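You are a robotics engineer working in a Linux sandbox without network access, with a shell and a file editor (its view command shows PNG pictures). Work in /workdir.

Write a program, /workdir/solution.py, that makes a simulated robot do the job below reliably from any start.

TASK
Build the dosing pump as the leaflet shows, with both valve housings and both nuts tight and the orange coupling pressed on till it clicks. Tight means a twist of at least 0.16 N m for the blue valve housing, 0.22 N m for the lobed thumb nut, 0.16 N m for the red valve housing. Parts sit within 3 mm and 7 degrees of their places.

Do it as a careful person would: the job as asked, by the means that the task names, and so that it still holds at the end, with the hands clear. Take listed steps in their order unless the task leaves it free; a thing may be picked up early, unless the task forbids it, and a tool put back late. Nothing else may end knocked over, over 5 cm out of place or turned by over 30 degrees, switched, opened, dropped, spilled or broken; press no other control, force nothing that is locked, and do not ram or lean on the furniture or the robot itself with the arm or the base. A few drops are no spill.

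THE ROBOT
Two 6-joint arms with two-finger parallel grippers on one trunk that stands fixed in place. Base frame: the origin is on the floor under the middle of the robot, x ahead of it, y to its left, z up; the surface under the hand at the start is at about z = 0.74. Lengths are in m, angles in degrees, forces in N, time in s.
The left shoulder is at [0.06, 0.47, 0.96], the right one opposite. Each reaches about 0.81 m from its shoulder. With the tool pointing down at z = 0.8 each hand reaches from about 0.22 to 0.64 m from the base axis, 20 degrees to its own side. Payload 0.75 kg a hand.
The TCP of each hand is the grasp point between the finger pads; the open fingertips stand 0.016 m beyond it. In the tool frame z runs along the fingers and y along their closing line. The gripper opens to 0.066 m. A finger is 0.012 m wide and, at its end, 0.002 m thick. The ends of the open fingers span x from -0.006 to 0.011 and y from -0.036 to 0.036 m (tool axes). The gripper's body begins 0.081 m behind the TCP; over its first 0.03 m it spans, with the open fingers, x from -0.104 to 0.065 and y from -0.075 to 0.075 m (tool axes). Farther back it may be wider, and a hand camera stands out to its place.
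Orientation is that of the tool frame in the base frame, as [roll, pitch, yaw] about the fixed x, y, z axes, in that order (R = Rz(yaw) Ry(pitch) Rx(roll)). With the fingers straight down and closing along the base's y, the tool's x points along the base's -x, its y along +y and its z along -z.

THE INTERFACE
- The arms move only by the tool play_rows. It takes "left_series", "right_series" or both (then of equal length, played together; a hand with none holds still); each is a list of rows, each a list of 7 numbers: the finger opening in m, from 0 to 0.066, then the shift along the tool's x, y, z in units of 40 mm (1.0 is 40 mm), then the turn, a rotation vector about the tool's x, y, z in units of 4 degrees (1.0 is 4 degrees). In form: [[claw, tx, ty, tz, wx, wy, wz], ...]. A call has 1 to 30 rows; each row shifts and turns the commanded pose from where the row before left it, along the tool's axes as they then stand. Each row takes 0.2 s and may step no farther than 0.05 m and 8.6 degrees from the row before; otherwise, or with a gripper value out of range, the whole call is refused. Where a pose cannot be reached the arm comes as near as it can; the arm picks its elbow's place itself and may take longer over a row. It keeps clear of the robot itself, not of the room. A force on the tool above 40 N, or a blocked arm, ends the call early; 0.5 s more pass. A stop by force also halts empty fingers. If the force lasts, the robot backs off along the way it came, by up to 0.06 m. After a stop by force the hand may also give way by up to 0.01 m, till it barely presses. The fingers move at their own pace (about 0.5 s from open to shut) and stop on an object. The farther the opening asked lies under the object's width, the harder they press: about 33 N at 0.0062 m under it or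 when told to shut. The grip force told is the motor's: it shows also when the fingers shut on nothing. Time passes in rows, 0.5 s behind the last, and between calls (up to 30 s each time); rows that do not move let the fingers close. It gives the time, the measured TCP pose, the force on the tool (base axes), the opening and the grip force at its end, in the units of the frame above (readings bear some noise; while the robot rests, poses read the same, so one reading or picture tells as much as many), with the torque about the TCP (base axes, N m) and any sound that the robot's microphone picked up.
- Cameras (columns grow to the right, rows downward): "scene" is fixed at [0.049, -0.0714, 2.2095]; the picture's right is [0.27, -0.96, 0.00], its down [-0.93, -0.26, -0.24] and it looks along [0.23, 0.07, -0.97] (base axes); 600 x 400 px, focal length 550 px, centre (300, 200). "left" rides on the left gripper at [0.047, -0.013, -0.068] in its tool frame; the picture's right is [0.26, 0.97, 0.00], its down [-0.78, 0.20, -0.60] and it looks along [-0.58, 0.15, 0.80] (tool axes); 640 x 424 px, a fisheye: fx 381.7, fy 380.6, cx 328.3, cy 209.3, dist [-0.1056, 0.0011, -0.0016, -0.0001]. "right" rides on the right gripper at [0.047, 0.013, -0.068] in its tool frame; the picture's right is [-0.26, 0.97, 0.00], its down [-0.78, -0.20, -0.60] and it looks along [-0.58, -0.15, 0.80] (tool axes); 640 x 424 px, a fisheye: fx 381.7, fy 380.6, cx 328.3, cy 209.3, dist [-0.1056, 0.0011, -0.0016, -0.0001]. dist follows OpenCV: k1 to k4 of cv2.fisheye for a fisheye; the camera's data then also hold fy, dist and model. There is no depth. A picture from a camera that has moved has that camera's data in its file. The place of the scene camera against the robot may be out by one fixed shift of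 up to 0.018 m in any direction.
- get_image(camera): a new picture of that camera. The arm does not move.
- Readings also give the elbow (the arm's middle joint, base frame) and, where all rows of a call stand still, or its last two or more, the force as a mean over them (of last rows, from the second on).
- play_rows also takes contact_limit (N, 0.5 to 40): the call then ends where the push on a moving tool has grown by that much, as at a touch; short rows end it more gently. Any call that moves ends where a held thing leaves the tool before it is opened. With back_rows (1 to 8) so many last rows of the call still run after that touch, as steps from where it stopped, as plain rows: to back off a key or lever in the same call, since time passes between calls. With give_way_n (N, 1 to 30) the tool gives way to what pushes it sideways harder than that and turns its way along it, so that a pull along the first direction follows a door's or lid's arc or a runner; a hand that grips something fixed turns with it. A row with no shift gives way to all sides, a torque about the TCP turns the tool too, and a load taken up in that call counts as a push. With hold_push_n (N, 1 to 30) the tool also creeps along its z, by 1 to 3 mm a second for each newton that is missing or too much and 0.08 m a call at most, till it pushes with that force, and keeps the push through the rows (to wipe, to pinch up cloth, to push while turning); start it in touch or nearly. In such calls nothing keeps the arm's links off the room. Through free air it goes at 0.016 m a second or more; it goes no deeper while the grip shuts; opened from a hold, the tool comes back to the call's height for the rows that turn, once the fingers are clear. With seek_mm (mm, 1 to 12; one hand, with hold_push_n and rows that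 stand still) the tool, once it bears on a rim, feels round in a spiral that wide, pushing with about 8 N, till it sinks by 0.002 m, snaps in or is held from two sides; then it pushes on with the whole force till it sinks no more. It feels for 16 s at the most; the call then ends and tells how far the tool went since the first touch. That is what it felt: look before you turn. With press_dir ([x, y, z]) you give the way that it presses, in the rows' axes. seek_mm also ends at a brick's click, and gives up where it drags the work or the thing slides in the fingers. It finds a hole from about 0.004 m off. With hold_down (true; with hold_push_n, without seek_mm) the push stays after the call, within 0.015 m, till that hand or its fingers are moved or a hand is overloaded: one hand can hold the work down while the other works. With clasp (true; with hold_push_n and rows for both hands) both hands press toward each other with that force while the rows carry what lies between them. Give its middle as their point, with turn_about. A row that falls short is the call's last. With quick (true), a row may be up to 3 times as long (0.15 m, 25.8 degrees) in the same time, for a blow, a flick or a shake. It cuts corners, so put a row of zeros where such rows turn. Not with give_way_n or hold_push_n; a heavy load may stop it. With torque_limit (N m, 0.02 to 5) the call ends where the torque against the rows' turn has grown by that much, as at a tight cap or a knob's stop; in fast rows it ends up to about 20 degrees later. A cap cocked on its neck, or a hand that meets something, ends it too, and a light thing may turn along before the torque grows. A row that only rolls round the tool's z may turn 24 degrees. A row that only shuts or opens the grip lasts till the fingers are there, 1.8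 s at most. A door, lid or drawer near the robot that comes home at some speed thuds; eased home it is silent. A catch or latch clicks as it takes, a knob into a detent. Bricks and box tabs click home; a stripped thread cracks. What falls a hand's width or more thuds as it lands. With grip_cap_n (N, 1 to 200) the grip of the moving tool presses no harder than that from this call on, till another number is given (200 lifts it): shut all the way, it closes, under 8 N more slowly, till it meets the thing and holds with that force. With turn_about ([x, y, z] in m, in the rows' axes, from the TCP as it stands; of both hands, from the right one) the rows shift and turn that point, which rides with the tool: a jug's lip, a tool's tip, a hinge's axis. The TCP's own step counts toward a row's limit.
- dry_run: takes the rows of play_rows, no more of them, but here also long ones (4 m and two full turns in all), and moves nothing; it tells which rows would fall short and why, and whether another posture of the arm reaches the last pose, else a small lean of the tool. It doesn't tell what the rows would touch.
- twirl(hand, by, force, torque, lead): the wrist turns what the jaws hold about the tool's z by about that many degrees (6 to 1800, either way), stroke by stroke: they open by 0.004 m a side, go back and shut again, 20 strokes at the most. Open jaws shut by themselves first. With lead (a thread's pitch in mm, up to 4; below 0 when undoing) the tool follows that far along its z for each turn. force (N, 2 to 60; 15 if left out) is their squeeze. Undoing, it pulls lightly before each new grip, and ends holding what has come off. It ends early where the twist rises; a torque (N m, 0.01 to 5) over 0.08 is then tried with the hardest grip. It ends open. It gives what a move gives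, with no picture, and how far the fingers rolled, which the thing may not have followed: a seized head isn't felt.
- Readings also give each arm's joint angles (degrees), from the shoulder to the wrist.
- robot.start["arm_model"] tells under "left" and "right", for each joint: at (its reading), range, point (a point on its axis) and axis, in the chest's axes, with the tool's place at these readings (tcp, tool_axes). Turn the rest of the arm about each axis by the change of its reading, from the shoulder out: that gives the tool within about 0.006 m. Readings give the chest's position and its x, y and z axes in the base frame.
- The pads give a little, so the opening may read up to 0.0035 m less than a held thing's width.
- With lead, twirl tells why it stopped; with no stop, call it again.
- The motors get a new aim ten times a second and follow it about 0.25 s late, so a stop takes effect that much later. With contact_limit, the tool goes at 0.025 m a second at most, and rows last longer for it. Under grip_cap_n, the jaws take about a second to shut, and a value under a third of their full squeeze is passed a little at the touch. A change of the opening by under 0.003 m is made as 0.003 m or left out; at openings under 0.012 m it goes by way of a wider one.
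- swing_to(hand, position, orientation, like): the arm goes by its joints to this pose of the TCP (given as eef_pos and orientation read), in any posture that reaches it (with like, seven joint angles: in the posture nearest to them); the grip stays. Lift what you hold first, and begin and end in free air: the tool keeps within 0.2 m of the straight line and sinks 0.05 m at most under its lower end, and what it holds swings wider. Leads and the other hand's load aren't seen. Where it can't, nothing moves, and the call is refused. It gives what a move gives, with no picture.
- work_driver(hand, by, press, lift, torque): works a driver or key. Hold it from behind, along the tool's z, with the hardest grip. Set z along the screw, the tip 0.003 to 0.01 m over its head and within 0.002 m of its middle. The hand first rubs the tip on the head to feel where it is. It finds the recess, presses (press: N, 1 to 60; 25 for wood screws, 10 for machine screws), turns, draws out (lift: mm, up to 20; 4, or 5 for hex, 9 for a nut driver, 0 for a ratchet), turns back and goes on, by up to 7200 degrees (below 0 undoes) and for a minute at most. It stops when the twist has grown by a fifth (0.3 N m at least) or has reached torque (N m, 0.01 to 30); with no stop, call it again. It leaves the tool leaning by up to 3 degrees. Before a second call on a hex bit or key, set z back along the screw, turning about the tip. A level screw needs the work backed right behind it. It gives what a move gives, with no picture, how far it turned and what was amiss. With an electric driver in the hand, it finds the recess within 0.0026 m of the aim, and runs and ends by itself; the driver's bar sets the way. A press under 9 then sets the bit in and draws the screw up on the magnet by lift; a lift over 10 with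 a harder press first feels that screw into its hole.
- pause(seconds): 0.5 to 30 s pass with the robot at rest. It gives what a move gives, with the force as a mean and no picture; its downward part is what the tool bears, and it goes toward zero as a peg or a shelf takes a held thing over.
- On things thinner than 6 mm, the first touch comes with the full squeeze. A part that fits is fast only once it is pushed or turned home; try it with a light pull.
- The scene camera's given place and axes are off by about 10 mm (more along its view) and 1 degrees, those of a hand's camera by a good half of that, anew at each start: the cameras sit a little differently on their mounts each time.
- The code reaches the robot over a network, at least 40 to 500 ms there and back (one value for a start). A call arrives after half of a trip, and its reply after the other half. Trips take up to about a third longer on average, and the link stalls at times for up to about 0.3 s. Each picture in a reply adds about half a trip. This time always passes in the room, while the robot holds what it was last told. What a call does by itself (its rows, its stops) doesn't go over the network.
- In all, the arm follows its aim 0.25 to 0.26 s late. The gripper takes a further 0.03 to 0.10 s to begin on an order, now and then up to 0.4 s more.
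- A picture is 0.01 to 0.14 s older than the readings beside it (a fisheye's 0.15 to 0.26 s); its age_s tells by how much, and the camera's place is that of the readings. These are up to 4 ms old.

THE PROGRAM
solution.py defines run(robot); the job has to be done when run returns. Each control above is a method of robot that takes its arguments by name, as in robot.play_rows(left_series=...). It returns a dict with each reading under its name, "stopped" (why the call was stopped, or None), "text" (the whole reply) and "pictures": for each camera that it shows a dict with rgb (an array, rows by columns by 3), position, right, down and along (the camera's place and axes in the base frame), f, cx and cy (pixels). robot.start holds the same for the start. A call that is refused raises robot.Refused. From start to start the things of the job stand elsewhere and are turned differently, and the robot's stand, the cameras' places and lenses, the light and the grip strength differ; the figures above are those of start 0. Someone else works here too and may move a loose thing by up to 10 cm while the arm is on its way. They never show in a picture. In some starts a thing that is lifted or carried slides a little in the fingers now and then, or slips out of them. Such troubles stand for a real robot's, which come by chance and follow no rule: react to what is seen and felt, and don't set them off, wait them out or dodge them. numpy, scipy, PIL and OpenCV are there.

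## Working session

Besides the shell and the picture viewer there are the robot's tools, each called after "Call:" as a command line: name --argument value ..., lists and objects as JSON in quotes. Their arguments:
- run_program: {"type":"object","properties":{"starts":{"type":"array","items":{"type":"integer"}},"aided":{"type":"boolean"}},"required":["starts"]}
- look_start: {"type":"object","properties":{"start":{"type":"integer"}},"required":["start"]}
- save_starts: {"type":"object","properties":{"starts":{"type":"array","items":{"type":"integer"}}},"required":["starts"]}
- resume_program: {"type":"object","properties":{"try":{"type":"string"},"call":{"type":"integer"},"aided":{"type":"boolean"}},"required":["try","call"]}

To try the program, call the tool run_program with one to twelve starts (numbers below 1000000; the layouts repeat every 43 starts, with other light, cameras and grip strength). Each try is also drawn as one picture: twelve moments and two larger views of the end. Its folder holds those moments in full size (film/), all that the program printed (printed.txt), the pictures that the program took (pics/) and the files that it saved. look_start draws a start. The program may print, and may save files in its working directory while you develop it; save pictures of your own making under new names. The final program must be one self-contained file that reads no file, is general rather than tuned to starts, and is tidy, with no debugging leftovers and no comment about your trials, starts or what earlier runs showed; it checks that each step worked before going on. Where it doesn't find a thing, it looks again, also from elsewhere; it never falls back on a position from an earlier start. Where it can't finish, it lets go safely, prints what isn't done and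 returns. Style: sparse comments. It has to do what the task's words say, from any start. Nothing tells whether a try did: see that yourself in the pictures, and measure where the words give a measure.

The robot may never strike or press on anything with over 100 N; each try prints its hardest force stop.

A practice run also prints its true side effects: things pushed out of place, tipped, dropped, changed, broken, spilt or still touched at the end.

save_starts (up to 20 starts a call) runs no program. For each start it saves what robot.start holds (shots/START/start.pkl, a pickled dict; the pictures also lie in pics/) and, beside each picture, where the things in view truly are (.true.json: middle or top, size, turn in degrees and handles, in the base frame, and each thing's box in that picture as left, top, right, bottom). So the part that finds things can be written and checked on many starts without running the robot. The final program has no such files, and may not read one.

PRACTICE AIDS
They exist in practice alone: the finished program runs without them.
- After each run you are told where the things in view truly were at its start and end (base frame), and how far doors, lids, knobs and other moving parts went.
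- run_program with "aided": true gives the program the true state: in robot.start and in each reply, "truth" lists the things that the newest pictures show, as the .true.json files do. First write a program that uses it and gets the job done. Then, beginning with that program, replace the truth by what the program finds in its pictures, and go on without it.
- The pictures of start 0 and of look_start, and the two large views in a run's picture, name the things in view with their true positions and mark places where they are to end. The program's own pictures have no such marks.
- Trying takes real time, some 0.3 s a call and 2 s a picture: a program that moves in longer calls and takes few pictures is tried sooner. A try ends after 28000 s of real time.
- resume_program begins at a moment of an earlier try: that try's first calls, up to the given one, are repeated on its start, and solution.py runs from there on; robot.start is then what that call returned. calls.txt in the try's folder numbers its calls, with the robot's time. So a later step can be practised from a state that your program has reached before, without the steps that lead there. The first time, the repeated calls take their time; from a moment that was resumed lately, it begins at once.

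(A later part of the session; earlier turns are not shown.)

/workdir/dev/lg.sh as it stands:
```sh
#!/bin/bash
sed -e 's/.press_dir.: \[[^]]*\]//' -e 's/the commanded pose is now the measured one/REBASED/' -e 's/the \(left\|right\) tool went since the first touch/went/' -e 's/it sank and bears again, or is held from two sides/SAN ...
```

Call:
run_program --starts '[290,291,292,293,294,295,296,297,298,299,300,302]' --aided true

```text
start 290: the program ran to its end; ended at 2085 s after 1465 calls; force stops 0; side effects: none; picture: runs/065_start290/film.png
truly, at the start (base frame, m): valve seat middle [0.505, 0.156, 0.75], turned -50.0 degrees; valve ball middle [0.564, 0.253, 0.748], turned -156.0 degrees; ball cage middle [0.491, 0.351, 0.751], turned -52.0 degrees; brass spacer middle [0.482, -0.38, 0.745], turned -29.0 degrees; valve seat middle [0.415, 0.387, 0.75], turned 19.0 degrees; valve ball middle [0.368, 0.168, 0.748], turned -39.0 degrees; ball cage middle [0.55, -0.004, 0.751], turned -130.0 degrees; brass spacer middle [0.368, -0.5, 0.745], turned 29.0 degrees; barrel seal middle [0.327, 0.081, 0.744], turned -150.0 degrees; pump barrel middle [0.482, 0.237, 0.777], turned -174.0 degrees; pump piston middle [0.594, -0.128, 0.805], turned -60.0 degrees; rod gland middle [0.373, -0.128, 0.757], turned -137.0 degrees; pump yoke middle [0.354, -0.307, 0.745], turned 68.0 degrees; stroke sleeve middle [0.416, -0.475, 0.751], turned -178.0 degrees; blue valve housing middle [0.572, 0.082, 0.765], turned -22.0 degrees; lobed thumb nut middle [0.563, -0.229, 0.752], turned -38.0 degrees
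truly, at the end (base frame, m): brass spacer middle [0.459, -0.156, 0.874], turned 81.0 degrees; barrel seal middle [0.461, -0.109, 0.772], turned -46.0 degrees; pump barrel middle [0.461, -0.108, 0.813], turned 6.0 degrees; pump piston middle [0.46, -0.108, 0.848], turned -53.0 degrees; rod gland middle [0.46, -0.108, 0.859], turned -128.0 degrees; pump yoke middle [0.46, -0.108, 0.863], turned 88.0 degrees; stroke sleeve middle [0.46, -0.108, 0.887], turned -123.0 degrees; blue valve housing middle [0.464, -0.007, 0.794], turned -19.0 degrees; lobed thumb nut middle [0.46, -0.156, 0.891], turned 170.0 degrees; red valve housing middle [0.458, -0.21, 0.803], turned 108.0 degrees; lobed thumb nut middle [0.463, -0.06, 0.89], turned -144.0 degrees; rod coupling middle [0.46, -0.108, 0.914], turned 178.0 degrees
Done: seat.
Done: ball.
Done: cage.
Done: blue housing.
Trouble: the red housing is not in the fingers.
Trouble: the red housing is no longer there.
Trouble: the arm was stopped on its way.
Done: red housing.
Done: seal.
Done: barrel.
Done: piston.
Done: gland.
Done: yoke.
Done: spacer.
Trouble: the nut is not in the fingers.
Done: nut.
Done: sleeve.
Done: coupling.
The pump is built.

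start 291: the program ran to its end; ended at 646 s after 414 calls; force stops 0; side effects: none; picture: runs/065_start291/film.png
truly, at the start (base frame, m): valve seat middle [0.462, 0.051, 0.75], turned -179.0 degrees; valve ball middle [0.293, 0.067, 0.748], turned 129.0 degrees; ball cage middle [0.24, 0.243, 0.751], turned 97.0 degrees; brass spacer middle [0.476, -0.477, 0.745], turned -84.0 degrees; valve seat middle [0.307, -0.184, 0.75], turned 54.0 degrees; valve ball middle [0.568, -0.193, 0.748], turned 92.0 degrees; ball cage middle [0.55, -0.073, 0.751], turned 27.0 degrees; brass spacer middle [0.501, -0.343, 0.745], turned -118.0 degrees; barrel seal middle [0.465, 0.271, 0.744], turned -94.0 degrees; pump barrel middle [0.358, -0.016, 0.777], turned -90.0 degrees; pump piston middle [0.496, -0.539, 0.805], turned 32.0 degrees; rod gland middle [0.35, -0.512, 0.757], turned 58.0 degrees; pump yoke middle [0.299, -0.404, 0.745], turned 44.0 degrees; stroke sleeve middle [0.299, -0.121, 0.751], turned 165.0 degrees; blue valve housing middle [0.438, 0.206, 0.765], turned -12.0 degrees; lobed thumb nut middle [0.256, -0.291, 0.752], turned 142.0 degrees
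truly, at the end (base frame, m): valve seat middle [0.43, -0.048, 0.783], turned -170.0 degrees; ball cage middle [0.43, -0.048, 0.801], turned -96.0 degrees; brass spacer middle [0.476, -0.477, 0.745], turned -84.0 degrees; valve seat middle [0.43, -0.252, 0.783], turned 14.0 degrees; valve ball middle [0.43, -0.252, 0.796], turned 119.0 degrees; ball cage middle [0.429, -0.252, 0.801], turned 18.0 degrees; brass spacer middle [0.501, -0.343, 0.745], turned -118.0 degrees; barrel seal middle [0.465, 0.271, 0.744], turned -94.0 degrees; pump barrel middle [0.358, -0.016, 0.777], turned -90.0 degrees; pump piston middle [0.496, -0.539, 0.805], turned 32.0 degrees; rod gland middle [0.35, -0.512, 0.757], turned 58.0 degrees; pump yoke middle [0.299, -0.404, 0.745], turned 44.0 degrees; stroke sleeve middle [0.299, -0.121, 0.751], turned 165.0 degrees; blue valve housing middle [0.635, 0.019, 0.761], turned -81.0 degrees; lobed thumb nut middle [0.256, -0.291, 0.752], turned 142.0 degrees; red valve housing middle [0.342, 0.305, 0.761], turned -9.0 degrees
Done: seat.
Done: ball.
Trouble: the cage is not in its place.
Done: cage.
Trouble: the blue housing sits badly in the fingers.
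Trouble: the blue housing is not in its place.
Trouble: no way to bring the blue housing to its place.
Trouble: no way to bring the blue housing to its place.
Trouble: no way to bring the blue housing to its place.
Trouble: no way to bring the blue housing to its place.
Trouble: no way to bring the blue housing to its place.
Stopped: no way to bring the blue housing to its place. Not done: blue housing, red housing, seal, barrel, piston, gland, yoke, spacer, nut, sleeve, coupling

start 292: the program ran to its end; ended at 2011 s after 1118 calls; force stops 0; side effects: none; picture: runs/065_start292/film.png
truly, at the start (base frame, m): valve seat middle [0.442, 0.189, 0.75], turned 65.0 degrees; valve ball middle [0.551, 0.133, 0.748], turned 59.0 degrees; ball cage middle [0.638, -0.121, 0.751], turned -136.0 degrees; brass spacer middle [0.575, -0.053, 0.745], turned 152.0 degrees; valve seat middle [0.478, 0.261, 0.75], turned -116.0 degrees; valve ball middle [0.463, -0.312, 0.748], turned -76.0 degrees; ball cage middle [0.339, -0.1, 0.751], turned -176.0 degrees; brass spacer middle [0.519, -0.464, 0.745], turned 102.0 degrees; barrel seal middle [0.319, 0.33, 0.744], turned 59.0 degrees; pump barrel middle [0.367, 0.123, 0.777], turned -110.0 degrees; pump piston middle [0.386, -0.4, 0.805], turned -87.0 degrees; rod gland middle [0.627, -0.357, 0.757], turned -159.0 degrees; pump yoke middle [0.409, -0.528, 0.745], turned -100.0 degrees; stroke sleeve middle [0.563, -0.573, 0.751], turned 77.0 degrees; blue valve housing middle [0.402, -0.042, 0.765], turned 90.0 degrees; lobed thumb nut middle [0.583, -0.458, 0.752], turned -128.0 degrees
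truly, at the end (base frame, m): brass spacer middle [0.479, -0.198, 0.873], turned 18.0 degrees; barrel seal middle [0.48, -0.15, 0.772], turned 102.0 degrees; pump barrel middle [0.48, -0.15, 0.813], turned -99.0 degrees; pump piston middle [0.48, -0.149, 0.847], turned -62.0 degrees; rod gland middle [0.48, -0.149, 0.859], turned -105.0 degrees; pump yoke middle [0.479, -0.149, 0.863], turned 90.0 degrees; stroke sleeve middle [0.563, -0.573, 0.751], turned 77.0 degrees; blue valve housing middle [0.48, -0.048, 0.794], turned 125.0 degrees; lobed thumb nut middle [0.583, -0.458, 0.752], turned -128.0 degrees; red valve housing middle [0.479, -0.252, 0.803], turned -13.0 degrees; lobed thumb nut middle [0.313, -0.437, 0.752], turned 179.0 degrees; rod coupling middle [0.419, -0.346, 0.752], turned 45.0 degrees
Done: seat.
Done: ball.
Done: cage.
Done: blue housing.
Done: red housing.
Trouble: the arm was stopped on its way.
Done: seal.
Done: barrel.
Done: piston.
Done: gland.
Done: yoke.
Trouble: the spacer is not in its place.
Trouble: the arm was stopped on its way.
Trouble: the spacer is not in the fingers.
Trouble: no way to bring the spacer to its place.
Trouble: no way to bring the spacer to its place.
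Trouble: no way to bring the spacer to its place.
Trouble: no way to bring the spacer to its place.
Trouble: no way to bring the spacer to its place.
Trouble: no way to bring the spacer to its place.
Trouble: no way to bring the spacer to its place.
Stopped: no way to bring the spacer to its place. Not done: spacer, nut, sleeve, coupling

start 293: the program ran to its end; ended at 2188 s after 1413 calls; force stops 0; side effects: none; picture: runs/065_start293/film.png
truly, at the start (base frame, m): valve seat middle [0.475, 0.201, 0.75], turned -151.0 degrees; valve ball middle [0.425, 0.191, 0.748], turned 60.0 degrees; ball cage middle [0.491, 0.087, 0.751], turned 4.0 degrees; brass spacer middle [0.306, -0.173, 0.745], turned -65.0 degrees; valve seat middle [0.472, -0.082, 0.75], turned -153.0 degrees; valve ball middle [0.46, -0.042, 0.748], turned -174.0 degrees; ball cage middle [0.214, 0.02, 0.751], turned -44.0 degrees; brass spacer middle [0.218, -0.112, 0.745], turned -42.0 degrees; barrel seal middle [0.571, 0.069, 0.744], turned -110.0 degrees; pump barrel middle [0.253, 0.298, 0.777], turned -38.0 degrees; pump piston middle [0.526, -0.276, 0.805], turned 3.0 degrees; rod gland middle [0.229, -0.204, 0.757], turned 109.0 degrees; pump yoke middle [0.303, -0.314, 0.745], turned -89.0 degrees; stroke sleeve middle [0.526, -0.145, 0.751], turned 110.0 degrees; blue valve housing middle [0.249, 0.189, 0.765], turned 139.0 degrees; lobed thumb nut middle [0.399, -0.464, 0.752], turned 101.0 degrees
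truly, at the end (base frame, m): brass spacer middle [0.38, -0.053, 0.874], turned -42.0 degrees; brass spacer middle [0.379, -0.148, 0.873], turned -151.0 degrees; barrel seal middle [0.379, -0.1, 0.772], turned -40.0 degrees; pump barrel middle [0.379, -0.1, 0.813], turned 24.0 degrees; pump piston middle [0.379, -0.1, 0.847], turned 5.0 degrees; rod gland middle [0.379, -0.1, 0.859], turned -12.0 degrees; pump yoke middle [0.38, -0.101, 0.863], turned -91.0 degrees; stroke sleeve middle [0.379, -0.101, 0.887], turned -3.0 degrees; blue valve housing middle [0.38, 0.002, 0.794], turned -106.0 degrees; lobed thumb nut middle [0.379, -0.052, 0.891], turned 10.0 degrees; red valve housing middle [0.378, -0.202, 0.803], turned 33.0 degrees; lobed thumb nut middle [0.379, -0.149, 0.89], turned 51.0 degrees; rod coupling middle [0.379, -0.101, 0.915], turned 177.0 degrees
Done: seat.
Done: ball.
Done: cage.
Done: blue housing.
Done: red housing.
Done: seal.
Done: barrel.
Done: piston.
Done: gland.
Trouble: the arm was stopped on its way.
Done: yoke.
Trouble: the spacer is not in the fingers.
Done: spacer.
Done: nut.
Trouble: the sleeve is not in its place.
Done: sleeve.
Done: coupling.
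The pump is built.

start 294: the program ran to its end; ended at 2758 s after 1462 calls; force stops 0; side effects: none; picture: runs/065_start294/film.png
truly, at the start (base frame, m): valve seat middle [0.225, 0.186, 0.75], turned 137.0 degrees; valve ball middle [0.509, 0.053, 0.748], turned 141.0 degrees; ball cage middle [0.299, 0.448, 0.751], turned 98.0 degrees; brass spacer middle [0.276, -0.027, 0.745], turned -110.0 degrees; valve seat middle [0.51, 0.473, 0.75], turned 170.0 degrees; valve ball middle [0.617, 0.416, 0.748], turned -68.0 degrees; ball cage middle [0.302, -0.088, 0.751], turned 129.0 degrees; brass spacer middle [0.304, 0.032, 0.745], turned -61.0 degrees; barrel seal middle [0.484, 0.136, 0.744], turned 136.0 degrees; pump barrel middle [0.229, 0.493, 0.777], turned 159.0 degrees; pump piston middle [0.235, 0.082, 0.805], turned -173.0 degrees; rod gland middle [0.499, -0.033, 0.757], turned 25.0 degrees; pump yoke middle [0.275, -0.238, 0.745], turned -79.0 degrees; stroke sleeve middle [0.307, -0.398, 0.751], turned 107.0 degrees; blue valve housing middle [0.616, 0.289, 0.765], turned -7.0 degrees; lobed thumb nut middle [0.344, -0.257, 0.752], turned 85.0 degrees
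truly, at the end (base frame, m): brass spacer middle [0.382, -0.047, 0.874], turned -132.0 degrees; barrel seal middle [0.382, 0.0, 0.772], turned -91.0 degrees; pump barrel middle [0.382, 0.001, 0.813], turned -111.0 degrees; pump piston middle [0.383, 0.001, 0.847], turned 165.0 degrees; rod gland middle [0.382, 0.001, 0.859], turned 23.0 degrees; pump yoke middle [0.382, 0.001, 0.863], turned -90.0 degrees; stroke sleeve middle [0.382, 0.0, 0.887], turned -126.0 degrees; blue valve housing middle [0.382, 0.102, 0.794], turned -19.0 degrees; lobed thumb nut middle [0.382, -0.048, 0.891], turned -62.0 degrees; red valve housing middle [0.382, -0.102, 0.803], turned 48.0 degrees; lobed thumb nut middle [0.382, 0.048, 0.89], turned -135.0 degrees; rod coupling middle [0.382, 0.001, 0.915], turned 3.0 degrees; ball rest middle [0.345, 0.225, 0.744], turned -90.0 degrees
Trouble: the seat is no longer there.
Done: seat.
Done: ball.
Done: cage.
Done: blue housing.
Done: red housing.
Done: seal.
Done: barrel.
Done: piston.
Done: gland.
Done: yoke.
Trouble: the arm was stopped on its way.
Trouble: the spacer has slid in the fingers.
Done: spacer.
Trouble: the nut is not in the fingers.
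Done: nut.
Done: sleeve.
Done: coupling.
The pump is built.

start 295: the program ran to its end; ended at 2727 s after 1439 calls; force stops 3, the hardest at 48 N; side effects: none; picture: runs/065_start295/film.png
truly, at the start (base frame, m): valve seat middle [0.315, 0.064, 0.75], turned 62.0 degrees; valve ball middle [0.509, 0.254, 0.748], turned -91.0 degrees; ball cage middle [0.28, 0.117, 0.751], turned 112.0 degrees; brass spacer middle [0.399, -0.472, 0.745], turned -139.0 degrees; valve seat middle [0.628, -0.091, 0.75], turned -30.0 degrees; ball cage middle [0.244, 0.302, 0.751], turned 21.0 degrees; brass spacer middle [0.328, -0.138, 0.745], turned 135.0 degrees; barrel seal middle [0.366, 0.283, 0.744], turned 12.0 degrees; pump barrel middle [0.321, 0.357, 0.777], turned 10.0 degrees; pump piston middle [0.567, -0.255, 0.805], turned -136.0 degrees; rod gland middle [0.487, -0.276, 0.757], turned 161.0 degrees; pump yoke middle [0.379, -0.391, 0.745], turned 4.0 degrees; stroke sleeve middle [0.273, -0.087, 0.751], turned 165.0 degrees; blue valve housing middle [0.602, 0.134, 0.765], turned 95.0 degrees; lobed thumb nut middle [0.582, -0.348, 0.752], turned -138.0 degrees; red valve housing middle [0.466, 0.174, 0.761], turned -1.0 degrees
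truly, at the end (base frame, m): brass spacer middle [0.431, -0.003, 0.873], turned 117.0 degrees; barrel seal middle [0.431, -0.051, 0.772], turned -78.0 degrees; pump barrel middle [0.431, -0.051, 0.813], turned -148.0 degrees; pump piston middle [0.43, -0.051, 0.847], turned -122.0 degrees; rod gland middle [0.43, -0.051, 0.859], turned -151.0 degrees; pump yoke middle [0.43, -0.05, 0.863], turned 89.0 degrees; stroke sleeve middle [0.43, -0.051, 0.887], turned 39.0 degrees; blue valve housing middle [0.431, 0.051, 0.794], turned 103.0 degrees; lobed thumb nut middle [0.431, -0.003, 0.89], turned 147.0 degrees; red valve housing middle [0.43, -0.153, 0.803], turned -14.0 degrees; lobed thumb nut middle [0.43, -0.099, 0.891], turned 144.0 degrees; rod coupling middle [0.43, -0.052, 0.915], turned 64.0 degrees
Done: seat.
Done: ball.
Done: cage.
Trouble: the blue housing has slid in the fingers.
Done: blue housing.
Trouble: the arm was stopped on its way.
Trouble: the red housing is not in the fingers.
Done: red housing.
Done: seal.
Done: barrel.
Done: piston.
Done: gland.
Done: yoke.
Done: spacer.
Done: nut.
Done: sleeve.
Done: coupling.
The pump is built.

start 296: the program ran to its end; ended at 2359 s after 1420 calls; force stops 0; side effects: none; picture: runs/065_start296/film.png
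truly, at the start (base frame, m): valve seat middle [0.51, -0.197, 0.75], turned -2.0 degrees; valve ball middle [0.347, 0.166, 0.748], turned -17.0 degrees; ball cage middle [0.535, -0.077, 0.751], turned -120.0 degrees; brass spacer middle [0.502, -0.124, 0.745], turned 95.0 degrees; valve seat middle [0.28, -0.021, 0.75], turned 132.0 degrees; valve ball middle [0.591, 0.229, 0.748], turned -54.0 degrees; ball cage middle [0.526, 0.027, 0.751], turned -153.0 degrees; brass spacer middle [0.363, -0.003, 0.745], turned 146.0 degrees; barrel seal middle [0.291, 0.175, 0.744], turned -11.0 degrees; pump barrel middle [0.432, 0.247, 0.777], turned -36.0 degrees; pump piston middle [0.308, -0.516, 0.805], turned -94.0 degrees; rod gland middle [0.426, -0.565, 0.757], turned -175.0 degrees; pump yoke middle [0.324, -0.353, 0.745], turned -76.0 degrees; stroke sleeve middle [0.579, -0.32, 0.751], turned -100.0 degrees; blue valve housing middle [0.578, 0.334, 0.765], turned -157.0 degrees; lobed thumb nut middle [0.267, -0.221, 0.752], turned 136.0 degrees
truly, at the end (base frame, m): brass spacer middle [0.427, -0.148, 0.874], turned 35.0 degrees; brass spacer middle [0.429, -0.053, 0.873], turned -149.0 degrees; barrel seal middle [0.429, -0.101, 0.772], turned -108.0 degrees; pump barrel middle [0.428, -0.1, 0.813], turned 153.0 degrees; pump piston middle [0.428, -0.1, 0.847], turned -35.0 degrees; rod gland middle [0.428, -0.1, 0.859], turned -126.0 degrees; pump yoke middle [0.428, -0.1, 0.863], turned -91.0 degrees; stroke sleeve middle [0.428, -0.1, 0.887], turned 144.0 degrees; blue valve housing middle [0.43, 0.001, 0.794], turned 174.0 degrees; lobed thumb nut middle [0.428, -0.149, 0.892], turned -23.0 degrees; red valve housing middle [0.427, -0.203, 0.803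], turned -62.0 degrees; lobed thumb nut middle [0.429, -0.053, 0.89], turned 44.0 degrees; rod coupling middle [0.428, -0.1, 0.914], turned 45.0 degrees
Done: seat.
Done: ball.
Done: cage.
Done: blue housing.
Trouble: the arm was stopped on its way.
Trouble: the arm was stopped on its way.
Done: red housing.
Done: seal.
Done: barrel.
Done: piston.
Trouble: the arm was stopped on its way.
Done: gland.
Done: yoke.
Done: spacer.
Done: nut.
Done: sleeve.
Done: coupling.
The pump is built.

start 297: the program ran to its end; ended at 2192 s after 1425 calls; force stops 0; side effects: none; picture: runs/065_start297/film.png
truly, at the start (base frame, m): valve seat middle [0.471, 0.038, 0.75], turned -163.0 degrees; valve ball middle [0.404, 0.426, 0.748], turned 94.0 degrees; ball cage middle [0.427, 0.29, 0.751], turned -62.0 degrees; brass spacer middle [0.312, 0.065, 0.745], turned 65.0 degrees; valve seat middle [0.249, 0.359, 0.75], turned 164.0 degrees; valve ball middle [0.413, 0.487, 0.748], turned 112.0 degrees; ball cage middle [0.331, 0.416, 0.751], turned -166.0 degrees; brass spacer middle [0.29, -0.246, 0.745], turned -170.0 degrees; barrel seal middle [0.511, 0.151, 0.744], turned 156.0 degrees; pump barrel middle [0.317, 0.483, 0.777], turned -78.0 degrees; pump piston middle [0.53, 0.071, 0.805], turned -111.0 degrees; rod gland middle [0.257, -0.387, 0.757], turned 109.0 degrees; pump yoke middle [0.408, -0.13, 0.745], turned -60.0 degrees; stroke sleeve middle [0.517, -0.112, 0.751], turned 96.0 degrees; blue valve housing middle [0.219, 0.29, 0.765], turned 75.0 degrees; lobed thumb nut middle [0.334, -0.36, 0.752], turned 16.0 degrees
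truly, at the end (base frame, m): brass spacer middle [0.38, 0.051, 0.873], turned 105.0 degrees; barrel seal middle [0.38, 0.1, 0.772], turned 74.0 degrees; pump barrel middle [0.38, 0.099, 0.813], turned -165.0 degrees; rod gland middle [0.38, 0.099, 0.859], turned 61.0 degrees; pump yoke middle [0.38, 0.1, 0.863], turned -90.0 degrees; stroke sleeve middle [0.381, 0.099, 0.887], turned 102.0 degrees; blue valve housing middle [0.38, 0.202, 0.794], turned -153.0 degrees; lobed thumb nut middle [0.379, 0.051, 0.89], turned 180.0 degrees; red valve housing middle [0.379, -0.002, 0.803], turned 70.0 degrees; lobed thumb nut middle [0.38, 0.148, 0.892], turned -159.0 degrees; rod coupling middle [0.38, 0.099, 0.914], turned 59.0 degrees; ball rest middle [0.345, 0.325, 0.744], turned -90.0 degrees
Trouble: the seat is no longer there.
Done: seat.
Done: ball.
Done: cage.
Done: blue housing.
Done: red housing.
Trouble: the arm was stopped on its way.
Done: seal.
Done: barrel.
Done: piston.
Done: gland.
Done: yoke.
Trouble: the arm was stopped on its way.
Done: spacer.
Done: nut.
Done: sleeve.
Done: coupling.
The pump is built.

start 298: the program ran to its end; ended at 994 s after 752 calls; force stops 0; side effects: dp housing on the floor; picture: runs/065_start298/film.png
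truly, at the start (base frame, m): valve seat middle [0.329, 0.149, 0.75], turned 13.0 degrees; valve ball middle [0.269, -0.104, 0.748], turned -149.0 degrees; ball cage middle [0.303, -0.042, 0.751], turned -91.0 degrees; brass spacer middle [0.342, 0.027, 0.745], turned 68.0 degrees; valve seat middle [0.238, 0.008, 0.75], turned 102.0 degrees; valve ball middle [0.361, -0.122, 0.748], turned 107.0 degrees; ball cage middle [0.312, 0.249, 0.751], turned -91.0 degrees; brass spacer middle [0.338, 0.067, 0.745], turned -108.0 degrees; barrel seal middle [0.467, 0.245, 0.744], turned -2.0 degrees; pump barrel middle [0.397, 0.361, 0.777], turned -97.0 degrees; pump piston middle [0.515, 0.019, 0.805], turned 111.0 degrees; rod gland middle [0.552, -0.061, 0.757], turned 160.0 degrees; pump yoke middle [0.375, -0.435, 0.745], turned 94.0 degrees; stroke sleeve middle [0.34, -0.205, 0.751], turned 64.0 degrees; blue valve housing middle [0.46, 0.457, 0.765], turned 19.0 degrees; lobed thumb nut middle [0.306, -0.275, 0.752], turned 49.0 degrees
truly, at the end (base frame, m): ball cage middle [0.431, -0.102, 0.801], turned -100.0 degrees; brass spacer middle [0.374, 0.045, 0.745], turned 82.0 degrees; valve seat middle [0.43, -0.102, 0.783], turned -28.0 degrees; valve ball middle [0.43, -0.102, 0.796], turned 152.0 degrees; brass spacer middle [0.357, 0.099, 0.745], turned -155.0 degrees; barrel seal middle [0.467, 0.245, 0.744], turned -2.0 degrees; pump barrel middle [0.397, 0.361, 0.777], turned -97.0 degrees; pump piston middle [0.515, 0.019, 0.805], turned 111.0 degrees; rod gland middle [0.552, -0.061, 0.757], turned 160.0 degrees; pump yoke middle [0.375, -0.435, 0.745], turned 94.0 degrees; stroke sleeve middle [0.34, -0.205, 0.751], turned 64.0 degrees; blue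 valve housing middle [0.429, 0.102, 0.794], turned -40.0 degrees; lobed thumb nut middle [0.306, -0.275, 0.752], turned 49.0 degrees; lobed thumb nut middle [0.245, -0.169, 0.752], turned 150.0 degrees; rod coupling middle [0.395, -0.268, 0.752], turned 99.0 degrees; ball rest middle [0.395, 0.225, 0.744], turned -90.0 degrees
Trouble: the seat is no longer there.
Done: seat.
Done: ball.
Done: cage.
Done: blue housing.
Trouble: the arm was stopped on its way.
Trouble: no red housing is to be seen.
Stopped: no red housing is to be seen. Not done: red housing, seal, barrel, piston, gland, yoke, spacer, nut, sleeve, coupling

start 299: the program ran to its end; ended at 2642 s after 1740 calls; force stops 2, the hardest at 43 N; side effects: none; picture: runs/065_start299/film.png
truly, at the start (base frame, m): valve seat middle [0.493, 0.126, 0.75], turned -96.0 degrees; valve ball middle [0.547, 0.012, 0.748], turned 142.0 degrees; ball cage middle [0.348, 0.105, 0.751], turned 161.0 degrees; brass spacer middle [0.638, -0.348, 0.745], turned -37.0 degrees; valve seat middle [0.305, 0.291, 0.75], turned 106.0 degrees; valve ball middle [0.543, 0.131, 0.748], turned -105.0 degrees; ball cage middle [0.4, 0.047, 0.751], turned 121.0 degrees; brass spacer middle [0.397, -0.081, 0.745], turned -54.0 degrees; barrel seal middle [0.66, 0.338, 0.744], turned 139.0 degrees; pump barrel middle [0.344, 0.197, 0.777], turned -123.0 degrees; pump piston middle [0.6, -0.116, 0.805], turned 13.0 degrees; rod gland middle [0.317, -0.216, 0.757], turned -86.0 degrees; pump yoke middle [0.503, -0.28, 0.745], turned -111.0 degrees; stroke sleeve middle [0.381, -0.13, 0.751], turned 20.0 degrees; blue valve housing middle [0.45, 0.325, 0.765], turned -176.0 degrees; lobed thumb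 nut middle [0.621, -0.216, 0.752], turned -168.0 degrees
truly, at the end (base frame, m): brass spacer middle [0.45, -0.114, 0.874], turned -4.0 degrees; brass spacer middle [0.455, -0.018, 0.873], turned -66.0 degrees; barrel seal middle [0.452, -0.066, 0.772], turned -161.0 degrees; pump barrel middle [0.453, -0.066, 0.813], turned 101.0 degrees; pump piston middle [0.453, -0.066, 0.847], turned 19.0 degrees; rod gland middle [0.452, -0.066, 0.859], turned -66.0 degrees; pump yoke middle [0.453, -0.067, 0.863], turned -93.0 degrees; stroke sleeve middle [0.452, -0.066, 0.887], turned -12.0 degrees; blue valve housing middle [0.458, 0.035, 0.794], turned 170.0 degrees; lobed thumb nut middle [0.455, -0.018, 0.89], turned 101.0 degrees; red valve housing middle [0.448, -0.168, 0.803], turned -28.0 degrees; lobed thumb nut middle [0.45, -0.114, 0.891], turned 83.0 degrees; rod coupling middle [0.452, -0.066, 0.915], turned -72.0 degrees
Trouble: the base is not where it was.
Done: seat.
Done: ball.
Done: cage.
Trouble: the blue housing is no longer there.
Trouble: the blue housing is not in the fingers.
Done: blue housing.
Done: red housing.
Done: seal.
Trouble: the barrel has slid in the fingers.
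Trouble: the place for the barrel is not free.
Done: barrel.
Done: piston.
Trouble: the arm was stopped on its way.
Trouble: the gland is not in the fingers.
Done: gland.
Done: yoke.
Done: spacer.
Done: nut.
Done: sleeve.
Trouble: the arm was stopped on its way.
Done: coupling.
The pump is built.

start 300: the program ran to its end; ended at 3192 s after 1775 calls; force stops 0; side effects: none; picture: runs/065_start300/film.png
truly, at the start (base frame, m): valve seat middle [0.549, -0.268, 0.75], turned 48.0 degrees; valve ball middle [0.336, 0.05, 0.748], turned -83.0 degrees; ball cage middle [0.239, -0.082, 0.751], turned 166.0 degrees; brass spacer middle [0.508, -0.414, 0.745], turned 63.0 degrees; valve seat middle [0.333, 0.255, 0.75], turned 57.0 degrees; valve ball middle [0.494, -0.309, 0.748], turned -18.0 degrees; ball cage middle [0.409, 0.072, 0.751], turned -102.0 degrees; brass spacer middle [0.295, -0.151, 0.745], turned 13.0 degrees; barrel seal middle [0.505, -0.038, 0.744], turned -22.0 degrees; pump barrel middle [0.567, 0.091, 0.777], turned 45.0 degrees; pump piston middle [0.423, -0.613, 0.805], turned -24.0 degrees; rod gland middle [0.273, -0.603, 0.757], turned -59.0 degrees; pump yoke middle [0.308, -0.362, 0.745], turned -173.0 degrees; stroke sleeve middle [0.494, -0.592, 0.751], turned 63.0 degrees; blue valve housing middle [0.267, 0.092, 0.765], turned -5.0 degrees; lobed thumb nut middle [0.303, -0.269, 0.752], turned 146.0 degrees
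truly, at the end (base frame, m): brass spacer middle [0.419, -0.3, 0.875], turned 4.0 degrees; brass spacer middle [0.417, -0.204, 0.873], turned 25.0 degrees; barrel seal middle [0.418, -0.252, 0.772], turned 157.0 degrees; pump barrel middle [0.418, -0.252, 0.813], turned 50.0 degrees; pump piston middle [0.418, -0.253, 0.847], turned 22.0 degrees; rod gland middle [0.418, -0.253, 0.859], turned 3.0 degrees; pump yoke middle [0.418, -0.253, 0.863], turned 92.0 degrees; stroke sleeve middle [0.418, -0.252, 0.887], turned 113.0 degrees; blue valve housing middle [0.416, -0.15, 0.794], turned -64.0 degrees; lobed thumb nut middle [0.417, -0.204, 0.89], turned -115.0 degrees; red valve housing middle [0.421, -0.354, 0.803], turned -35.0 degrees; lobed thumb nut middle [0.42, -0.3, 0.892], turned -99.0 degrees; rod coupling middle [0.418, -0.253, 0.915], turned 178.0 degrees; pump block middle [0.418, -0.252, 0.814], turned -88.0 degrees
Done: seat.
Done: ball.
Done: cage.
Trouble: the arm was stopped on its way.
Done: blue housing.
Done: red housing.
Done: seal.
Done: barrel.
Done: piston.
Trouble: the arm was stopped on its way.
Done: gland.
Done: yoke.
Trouble: the spacer is not in its place.
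Done: spacer.
Trouble: the nut has slid in the fingers.
Done: nut.
Done: sleeve.
Done: coupling.
The pump is built.

start 302: the program ran to its end; ended at 2899 s after 1957 calls; force stops 1, the hardest at 41 N; side effects: none; picture: runs/065_start302/film.png
truly, at the start (base frame, m): valve seat middle [0.372, 0.05, 0.75], turned 124.0 degrees; valve ball middle [0.414, 0.029, 0.748], turned -39.0 degrees; ball cage middle [0.606, 0.263, 0.751], turned 167.0 degrees; brass spacer middle [0.645, -0.379, 0.745], turned 78.0 degrees; valve seat middle [0.573, 0.216, 0.75], turned -41.0 degrees; valve ball middle [0.457, -0.149, 0.748], turned 124.0 degrees; ball cage middle [0.436, 0.394, 0.751], turned -157.0 degrees; brass spacer middle [0.738, -0.239, 0.745], turned 10.0 degrees; barrel seal middle [0.417, 0.178, 0.744], turned -96.0 degrees; pump barrel middle [0.501, 0.431, 0.777], turned -26.0 degrees; pump piston middle [0.395, -0.085, 0.805], turned 70.0 degrees; rod gland middle [0.56, -0.319, 0.757], turned 170.0 degrees; pump yoke middle [0.384, -0.293, 0.745], turned 83.0 degrees; stroke sleeve middle [0.639, 0.056, 0.751], turned 72.0 degrees; blue valve housing middle [0.636, 0.366, 0.765], turned 16.0 degrees; lobed thumb nut middle [0.475, -0.314, 0.752], turned -163.0 degrees
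truly, at the end (base frame, m): brass spacer middle [0.532, -0.048, 0.874], turned 107.0 degrees; brass spacer middle [0.532, 0.048, 0.873], turned 0.0 degrees; barrel seal middle [0.533, 0.0, 0.772], turned -158.0 degrees; pump barrel middle [0.533, 0.0, 0.813], turned -173.0 degrees; pump piston middle [0.533, 0.0, 0.847], turned 79.0 degrees; rod gland middle [0.533, 0.0, 0.859], turned 62.0 degrees; pump yoke middle [0.533, 0.001, 0.863], turned -90.0 degrees; stroke sleeve middle [0.533, 0.0, 0.887], turned -5.0 degrees; blue valve housing middle [0.531, 0.102, 0.794], turned -14.0 degrees; lobed thumb nut middle [0.532, 0.048, 0.89], turned 81.0 degrees; red valve housing middle [0.533, -0.102, 0.803], turned 154.0 degrees; lobed thumb nut middle [0.533, -0.048, 0.891], turned 146.0 degrees; rod coupling middle [0.533, 0.0, 0.914], turned -37.0 degrees
Done: seat.
Done: ball.
Done: cage.
Done: blue housing.
Trouble: the arm was stopped on its way.
Trouble: the red housing is not in its place.
Done: red housing.
Done: seal.
Trouble: the arm was stopped on its way.
Done: barrel.
Done: piston.
Done: gland.
Done: yoke.
Done: spacer.
Done: nut.
Done: sleeve.
Done: coupling.
The pump is built.
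```

```bash
cd /workdir; F="FORCED\|TROUBLE\|found\|ways\|RELAY\|SNATCH\|MOVE\|STRAY\|FELL"; for s in 291 292 298; do echo "== $s"; dev/lg.sh 065_start$s 140 | grep "$F" | awk '/FORCED/{p=1} p' | head -34; done
```

```text
== 291
 328 FORCED SLIP blue row 5 of 12 [433. -44. 877.]
 329   FELL over its place
 340 TROUBLE the blue housing is not in its place
 351   found blue 1 [634.  22. 761.] score 0.65
 362   ways 90/-171 0.84 0.79; 90/9 0.46 0.75; 90/-40 0.26 0.47; 180/9 0.29 0.43; 90/145 0.24 0.46;
 362 TROUBLE no way to bring the blue housing to its place
 365   found blue 1 [635.  23. 761.] score 0.75
 374   ways 90/-171 0.84 0.79; 90/10 0.50 0.74; 90/146 0.27 0.47; 180/-40 0.26 0.45; 90/-54 0.22 0.45;
 374 TROUBLE no way to bring the blue housing to its place
 377   found blue 1 [635.  23. 761.] score 0.74
 386   ways 90/-171 0.84 0.79; 90/10 0.48 0.75; 90/-39 0.26 0.47; 0/-5 0.30 0.41; 90/153 0.24 0.46;
 386 FORCED SNATCH blue
 386 TROUBLE no way to bring the blue housing to its place
 389   found blue 1 [635.  23. 761.] score 0.74
 398   ways 90/-171 0.86 0.79; 90/9 0.47 0.75; 180/-55 0.27 0.45; 90/-44 0.25 0.47; 0/50 0.30 0.42;
 398 FORCED SNATCH blue
 398 TROUBLE no way to bring the blue housing to its place
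 401   found blue 1 [634.  23. 761.] score 0.75
 410   ways 90/-171 0.84 0.79; 90/10 0.46 0.75; 180/17 0.30 0.44; 90/-40 0.25 0.47; 90/153 0.24 0.47;
 410 TROUBLE no way to bring the blue housing to its place
== 292
 761 FORCED SNATCH gland
 761 SNATCH gland right cost 2.8 at [ 626. -362.  757.]
 788   found gland 1 [ 362. -269.  757.] score 0.92
 797   ways 0/-176 0.73 0.88; 180/-139 0.27 0.83; 118/25 0.27 0.82; 118/41 0.26 0.82; 118/-38 0.26 0.81;
 797 MOVE gland right cost 5.5 at [ 366. -267.  757.] to [ 480. -153.  843.]
 829 MOVE yoke right cost 6.0 at [ 407. -531.  745.] to [ 479. -153.  858.]
 870 MOVE spacer right cost 5.5 at [ 519. -372.  746.] to [ 480. -105.  869.]
 890 FORCED SLIP spacer row 6 of 14 [ 480. -104.  972.]
 891   FELL over its place
 903 TROUBLE the spacer is not in its place
 912   found spacer 2 [ 525. -196.  750.] score 0.80
 921   ways 90/-68 0.81 0.80; 90/112 0.79 0.80; 90/175 0.46 0.78; 90/-6 0.46 0.78; 0/28 0.39 0.75;
 921 MOVE spacer right cost 5.5 at [ 518. -468.  746.] to [ 479. -201.  868.]
 937 FORCED SLIP spacer row 5 of 13 [ 497. -229.  925.]
 938 TROUBLE the arm was stopped on its way
 950   found spacer 1 [ 547. -304.  746.] score 0.82
 959   ways 0/158 0.82 0.88; 90/-177 0.29 0.73; 90/3 0.26 0.74;
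 959 MOVE spacer right cost 6.1 at [ 546. -304.  746.] to [ 479. -201.  868.]
 972 FORCED SLIP spacer row 3 of 5 [ 541. -307.  759.]
 973 TROUBLE the spacer is not in the fingers
 985   found spacer 1 [ 542. -304.  746.] score 0.84
 994   ways 0/129 0.85 0.88; 90/-21 0.23 0.73; 90/160 0.22 0.73;
 994 FORCED SNATCH spacer
 994 MOVE spacer right cost 6.3 at [ 542. -305.  746.] to [ 479. -201.  868.]
1023 TROUBLE no way to bring the spacer to its place
1030   found spacer 2 [ 525. -195.  746.] score 0.75
1039   ways 90/113 0.80 0.82; 90/-67 0.79 0.82; 0/-2 0.38 0.74;
1039 TROUBLE no way to bring the spacer to its place
1045   found spacer 2 [ 525. -194.  746.] score 0.76
1054   ways 90/-68 0.76 0.83; 90/112 0.75 0.84; 0/-12 0.37 0.75;
1054 TROUBLE no way to bring the spacer to its place
1060   found spacer 2 [ 525. -195.  746.] score 0.75
1069   ways 90/112 0.78 0.82; 90/-68 0.77 0.82; 90/174 0.45 0.77; 90/-6 0.45 0.77; 0/83 0.39 0.75;
1069 TROUBLE no way to bring the spacer to its place
== 298
 441 FORCED SLIP red row 4 of 28 [325. -95. 905.]
 441 TROUBLE the arm was stopped on its way
 449   STRAY spacer [339.  27. 746.]
 449   STRAY spacer [335.  68. 746.]
 455   found spacer 1 [355.  99. 746.] score 0.84
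 464   ways 0/-159 0.81 0.88; 90/29 0.31 0.82; 90/-151 0.27 0.81;
 467   found spacer 1 [373.  45. 746.] score 0.83
 478   ways 0/180 0.78 0.88; 90/-165 0.25 0.84; 90/13 0.26 0.83;
 748 TROUBLE no red housing is to be seen
```

```bash
cd /workdir; for s in 290 291 293 294 295 296 297 299 300 302; do echo "== $s"; dev/lg.sh 065_start$s 100 | grep "FORCED SLIP\|TROUBLE\|SNATCH .* cost" | awk '{ if ($2=="FORCED") {f=$1; printf "%s F:%s ", $1,$4} else if ($2=="SNATCH") printf "%s SN:%s ", $1,$3; else if ($1-f>15) {printf "\n  NAT %s\n", $0} }'; echo; done; dev/lg.sh 065_start291 170 | awk '$1>=195 && $1<=328' | grep -v ">>" | head -70
```

```text
== 290
527 F:red 
  NAT  553 TROUBLE the red housing is no longer there
584 F:red 800 SN:piston 1113 F:nut 
== 291

  NAT  230 TROUBLE the cage is not in its place

  NAT  281 TROUBLE the blue housing sits badly in the fingers
328 F:blue 
  NAT  362 TROUBLE no way to bring the blue housing to its place

  NAT  374 TROUBLE no way to bring the blue housing to its place

  NAT  386 TROUBLE no way to bring the blue housing to its place

  NAT  398 TROUBLE no way to bring the blue housing to its place

  NAT  410 TROUBLE no way to bring the blue housing to its place

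== 293
376 SN:red 710 F:yoke 804 F:spacer 1290 F:sleeve 
== 294

  NAT   48 TROUBLE the seat is no longer there
404 SN:red 790 F:spacer 
  NAT  845 TROUBLE the spacer has slid in the fingers
1048 F:nut 
== 295
249 F:blue 399 SN:red 452 F:red 491 F:red 
== 296
410 F:red 454 F:red 766 F:gland 
== 297

  NAT  163 TROUBLE the seat is no longer there
654 F:seal 876 F:spacer 901 SN:spacer 
== 299

  NAT   74 TROUBLE the base is not where it was

  NAT  331 TROUBLE the blue housing is no longer there

  NAT  359 TROUBLE the blue housing is not in the fingers

  NAT  791 TROUBLE the barrel has slid in the fingers

  NAT  803 TROUBLE the place for the barrel is not free
907 F:gland 943 F:gland 1519 SN:sleeve 1605 F:coupling 1628 SN:coupling 
== 300
246 F:blue 579 SN:red 904 F:gland 1039 F:spacer 
  NAT 1153 TROUBLE the nut has slid in the fingers

== 302
445 SN:red 506 F:red 606 F:red 
  NAT  623 TROUBLE the red housing is not in its place
874 F:barrel 1387 SN:nut 
 197   look cage support 0.77 patch 0.90 [ 0.1 -0.4] tilt -22 [-48.  22. 118.  -6.  60. -11.]
 202   approach 6 [ 0.3  0.7 -0.4 -0.  -0.2 -0. ] [-2.5  2.   1.6]
 204   shut 23.4 13.9 [-0. -0.] [ 1.8  0.5 12.5]
 206   hold 23.4 n 137 support 0.88 [-0.1  0.3 -0. ] [ 0.  -0.2  0. ] est lean 0.2 foot [238.  246.7 762.1]
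 206   short 0
 209   hold 23.4 n 137 support 0.73 [ 0.   0.1 -0.2] [0.  0.1 0. ] est lean 1.2 foot [432.6 -45.5 834.9]
 209   base support 0.76 n 278 [-1.1 -0.6 -0.8] z -0.7 yaw 0.4
 213   approach 5 [0.4 0.4 0.  0.  0.1 0.1] [ 1.  -2.3  1.2]
 213   at off [-0.8  0.2 17.7] tilt [-0.  -0.1 -0.1] F [ 1.  -2.3  1.2] t 284.1
 216   approach 4 [ 0.7  0.1  1.5 -0.  -0.1  0. ] [ 0.6 -1.3  1.9]
 216   at off [-1.1  0.5  4.7] tilt [ 0.   0.1 -0. ] F [ 0.6 -1.3  1.9] t 286.5
 217   press off [ 0.7 -2.2  1.8] tilt [-0.5 -0.2  0.1] F [0.2 1.2 8.5] t 288.1
 218   hold 23.4 n 137 support 0.72 [-0.1  0.1 -0.1] [-0.  -0.4 -0. ] est lean 0.4 foot [429.3 -45.8 790.4]
 223   base support 0.74 n 542 [0.1 0.  0.4] z -0.2 yaw 0.4
 223   gauge cage support 0.88 [ 0.2 -0.1  3.9] z 53.1 own 0.90
 227   base support 0.60 n 398 [ 0.1 -0.5 -0.1] z -0.3 yaw 0.4
 227   gauge cage support 0.83 [-0.   1.2  4.5] z 53.8 own 0.93
 230   base support 0.78 n 545 [ 0.5  0.7 -0.1] z -0.4 yaw 0.5
 230   gauge cage support 0.89 [ 0.3 -0.2  6.3] z 55.5 own 0.90
 230 TROUBLE the cage is not in its place
 230 MOVE cage right cost 6.9 at [429. -44. 805.] to [429. -44. 789.]
 237   look cage support 0.86 patch 0.64 [-0.   0.1] tilt 8 [ 50.  56.  40.  -5.  90. 137.]
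 241   approach 5 [ 0.3  0.5  0.6 -0.   0.2  0.1] [-2.6 -4.3  0.9]
 243   shut 23.4 15.8 [ 0.1 -0.1] [ 4.7  0.5 12. ]
 246   hold 23.4 n 142 support 0.97 [0.  1.  0.1] [-0.   0.2  0. ] est lean 0.2 foot [429.4 -45.1 818.4]
 246   short 0
 249   hold 23.4 n 142 support 0.90 [0. 1. 0.] [-0.   0.2  0. ] est lean 0.6 foot [430.6 -44.2 825.7]
 249   base support 0.75 n 462 [ 0.7 -1.8  0.2] z -0.2 yaw 0.5
 255   approach 7 [ 0.4  0.1  1.4  0.2 -0.1 -0. ] [-4.8 -4.7  0.5]
 255   at off [-0.9 -0.6 16.3] tilt [-0.2  0.1  0. ] F [-4.8 -4.7  0.5] t 331.5
 259   approach 5 [-0.2 -0.5  0.3 -0.2  0.   0. ] [0.3 2.7 2.6]
 259   at off [-0.3  0.   5.9] tilt [ 0.2 -0.  -0. ] F [0.3 2.7 2.6] t 334.5
 260   press off [-0.4  1.5  4.1] tilt [ 0.2 -0.1  0.1] F [-0.2  1.7  3.3] t 336.1
 261   hold 23.4 n 142 support 0.89 [0. 1. 0.] [-0.   0.2  0. ] est lean 0.5 foot [429.7 -45.4 793.4]
 266   base support 0.73 n 654 [-0.4 -0.1 -0.1] z -0.3 yaw 0.3
 266   gauge cage support 0.79 [-0.4  0.6  1.9] z 51.2 own 0.94
 266   TRUTH seat [ -1. 101.] z33 t0; ball [ -1. 101.] z45 t21; cage [ -1. 101.] z50 t0; seat [  -1. -103.] z33 t0; ball [  -1. -103.] z46 t11; cage [  -2. -103.] z50 t0;
 266 CHECKPOINT cage t 341.4 clock 07:33:29 cpu 44
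 266 MOVE blue left cost 8.5 at [436. 210. 765.] to [430. -46. 775.]
 272   look blue support 0.80 patch 0.90 [ 0.4 -0. ] tilt 22 [-41.  23. 108.  26.  34. -64.]
 277   approach 6 [ 1.1  0.  -0.4  0.  -0.2  0.1] [-3.4  2.6  2. ]
 279   shut 40.9 22.9 [-0.5 -0.3] [ 2.3  0.5 12.5]
 281   hold 41.5 n 291 support 0.33 [ 3.1  0.2 21. ] [-0.  -8.5  0. ] est lean 8.6 foot [441.8 208.8 744. ]
 281 TROUBLE the blue housing sits badly in the fingers
 293   base support 0.67 n 843 [-0.9  0.5 -0. ] z -0.4 yaw -0.1
 293   gauge cage support 0.78 [-0.7 -0.4  2. ] z 51.3 own 0.87
 296   base support 0.66 n 1205 [0.4 0.8 0.9] z 0.6 yaw 0.1
 296   gauge cage support 0.82 [-0.6  0.1  0.4] z 49.7 own 0.83
 302   found blue 1 [442. 207. 765.] score 0.88
 311   ways 0/-14 0.77 0.93; 180/42 0.46 0.92; 90/-6 0.17 0.65; 90/170 0.17 0.64; 90/77 0.17 0.53;
 311 MOVE blue left cost 8.5 at [441. 207. 765.] to [430. -45. 776.]
 315   look blue support 0.82 patch 0.95 [0.4 0.4] tilt 22 [-40.  23. 108.  22.  32. -54.]
 320   approach 6 [ 0.5  0.1 -0.6  0.  -0.1  0.2] [1.  0.5 2. ]
 322   shut 41.0 22.8 [-0.   0.2] [ 0.6  0.5 12.6]
 325   hold 41.0 n 284 support 0.97 [-0.3  0.1  0.1] [-0.  -0.5  0. ] est lean 0.5 foot [441.  207.2 765.7]
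 325   short 0
 328 FORCED SLIP blue row 5 of 12 [433. -44. 877.]
```

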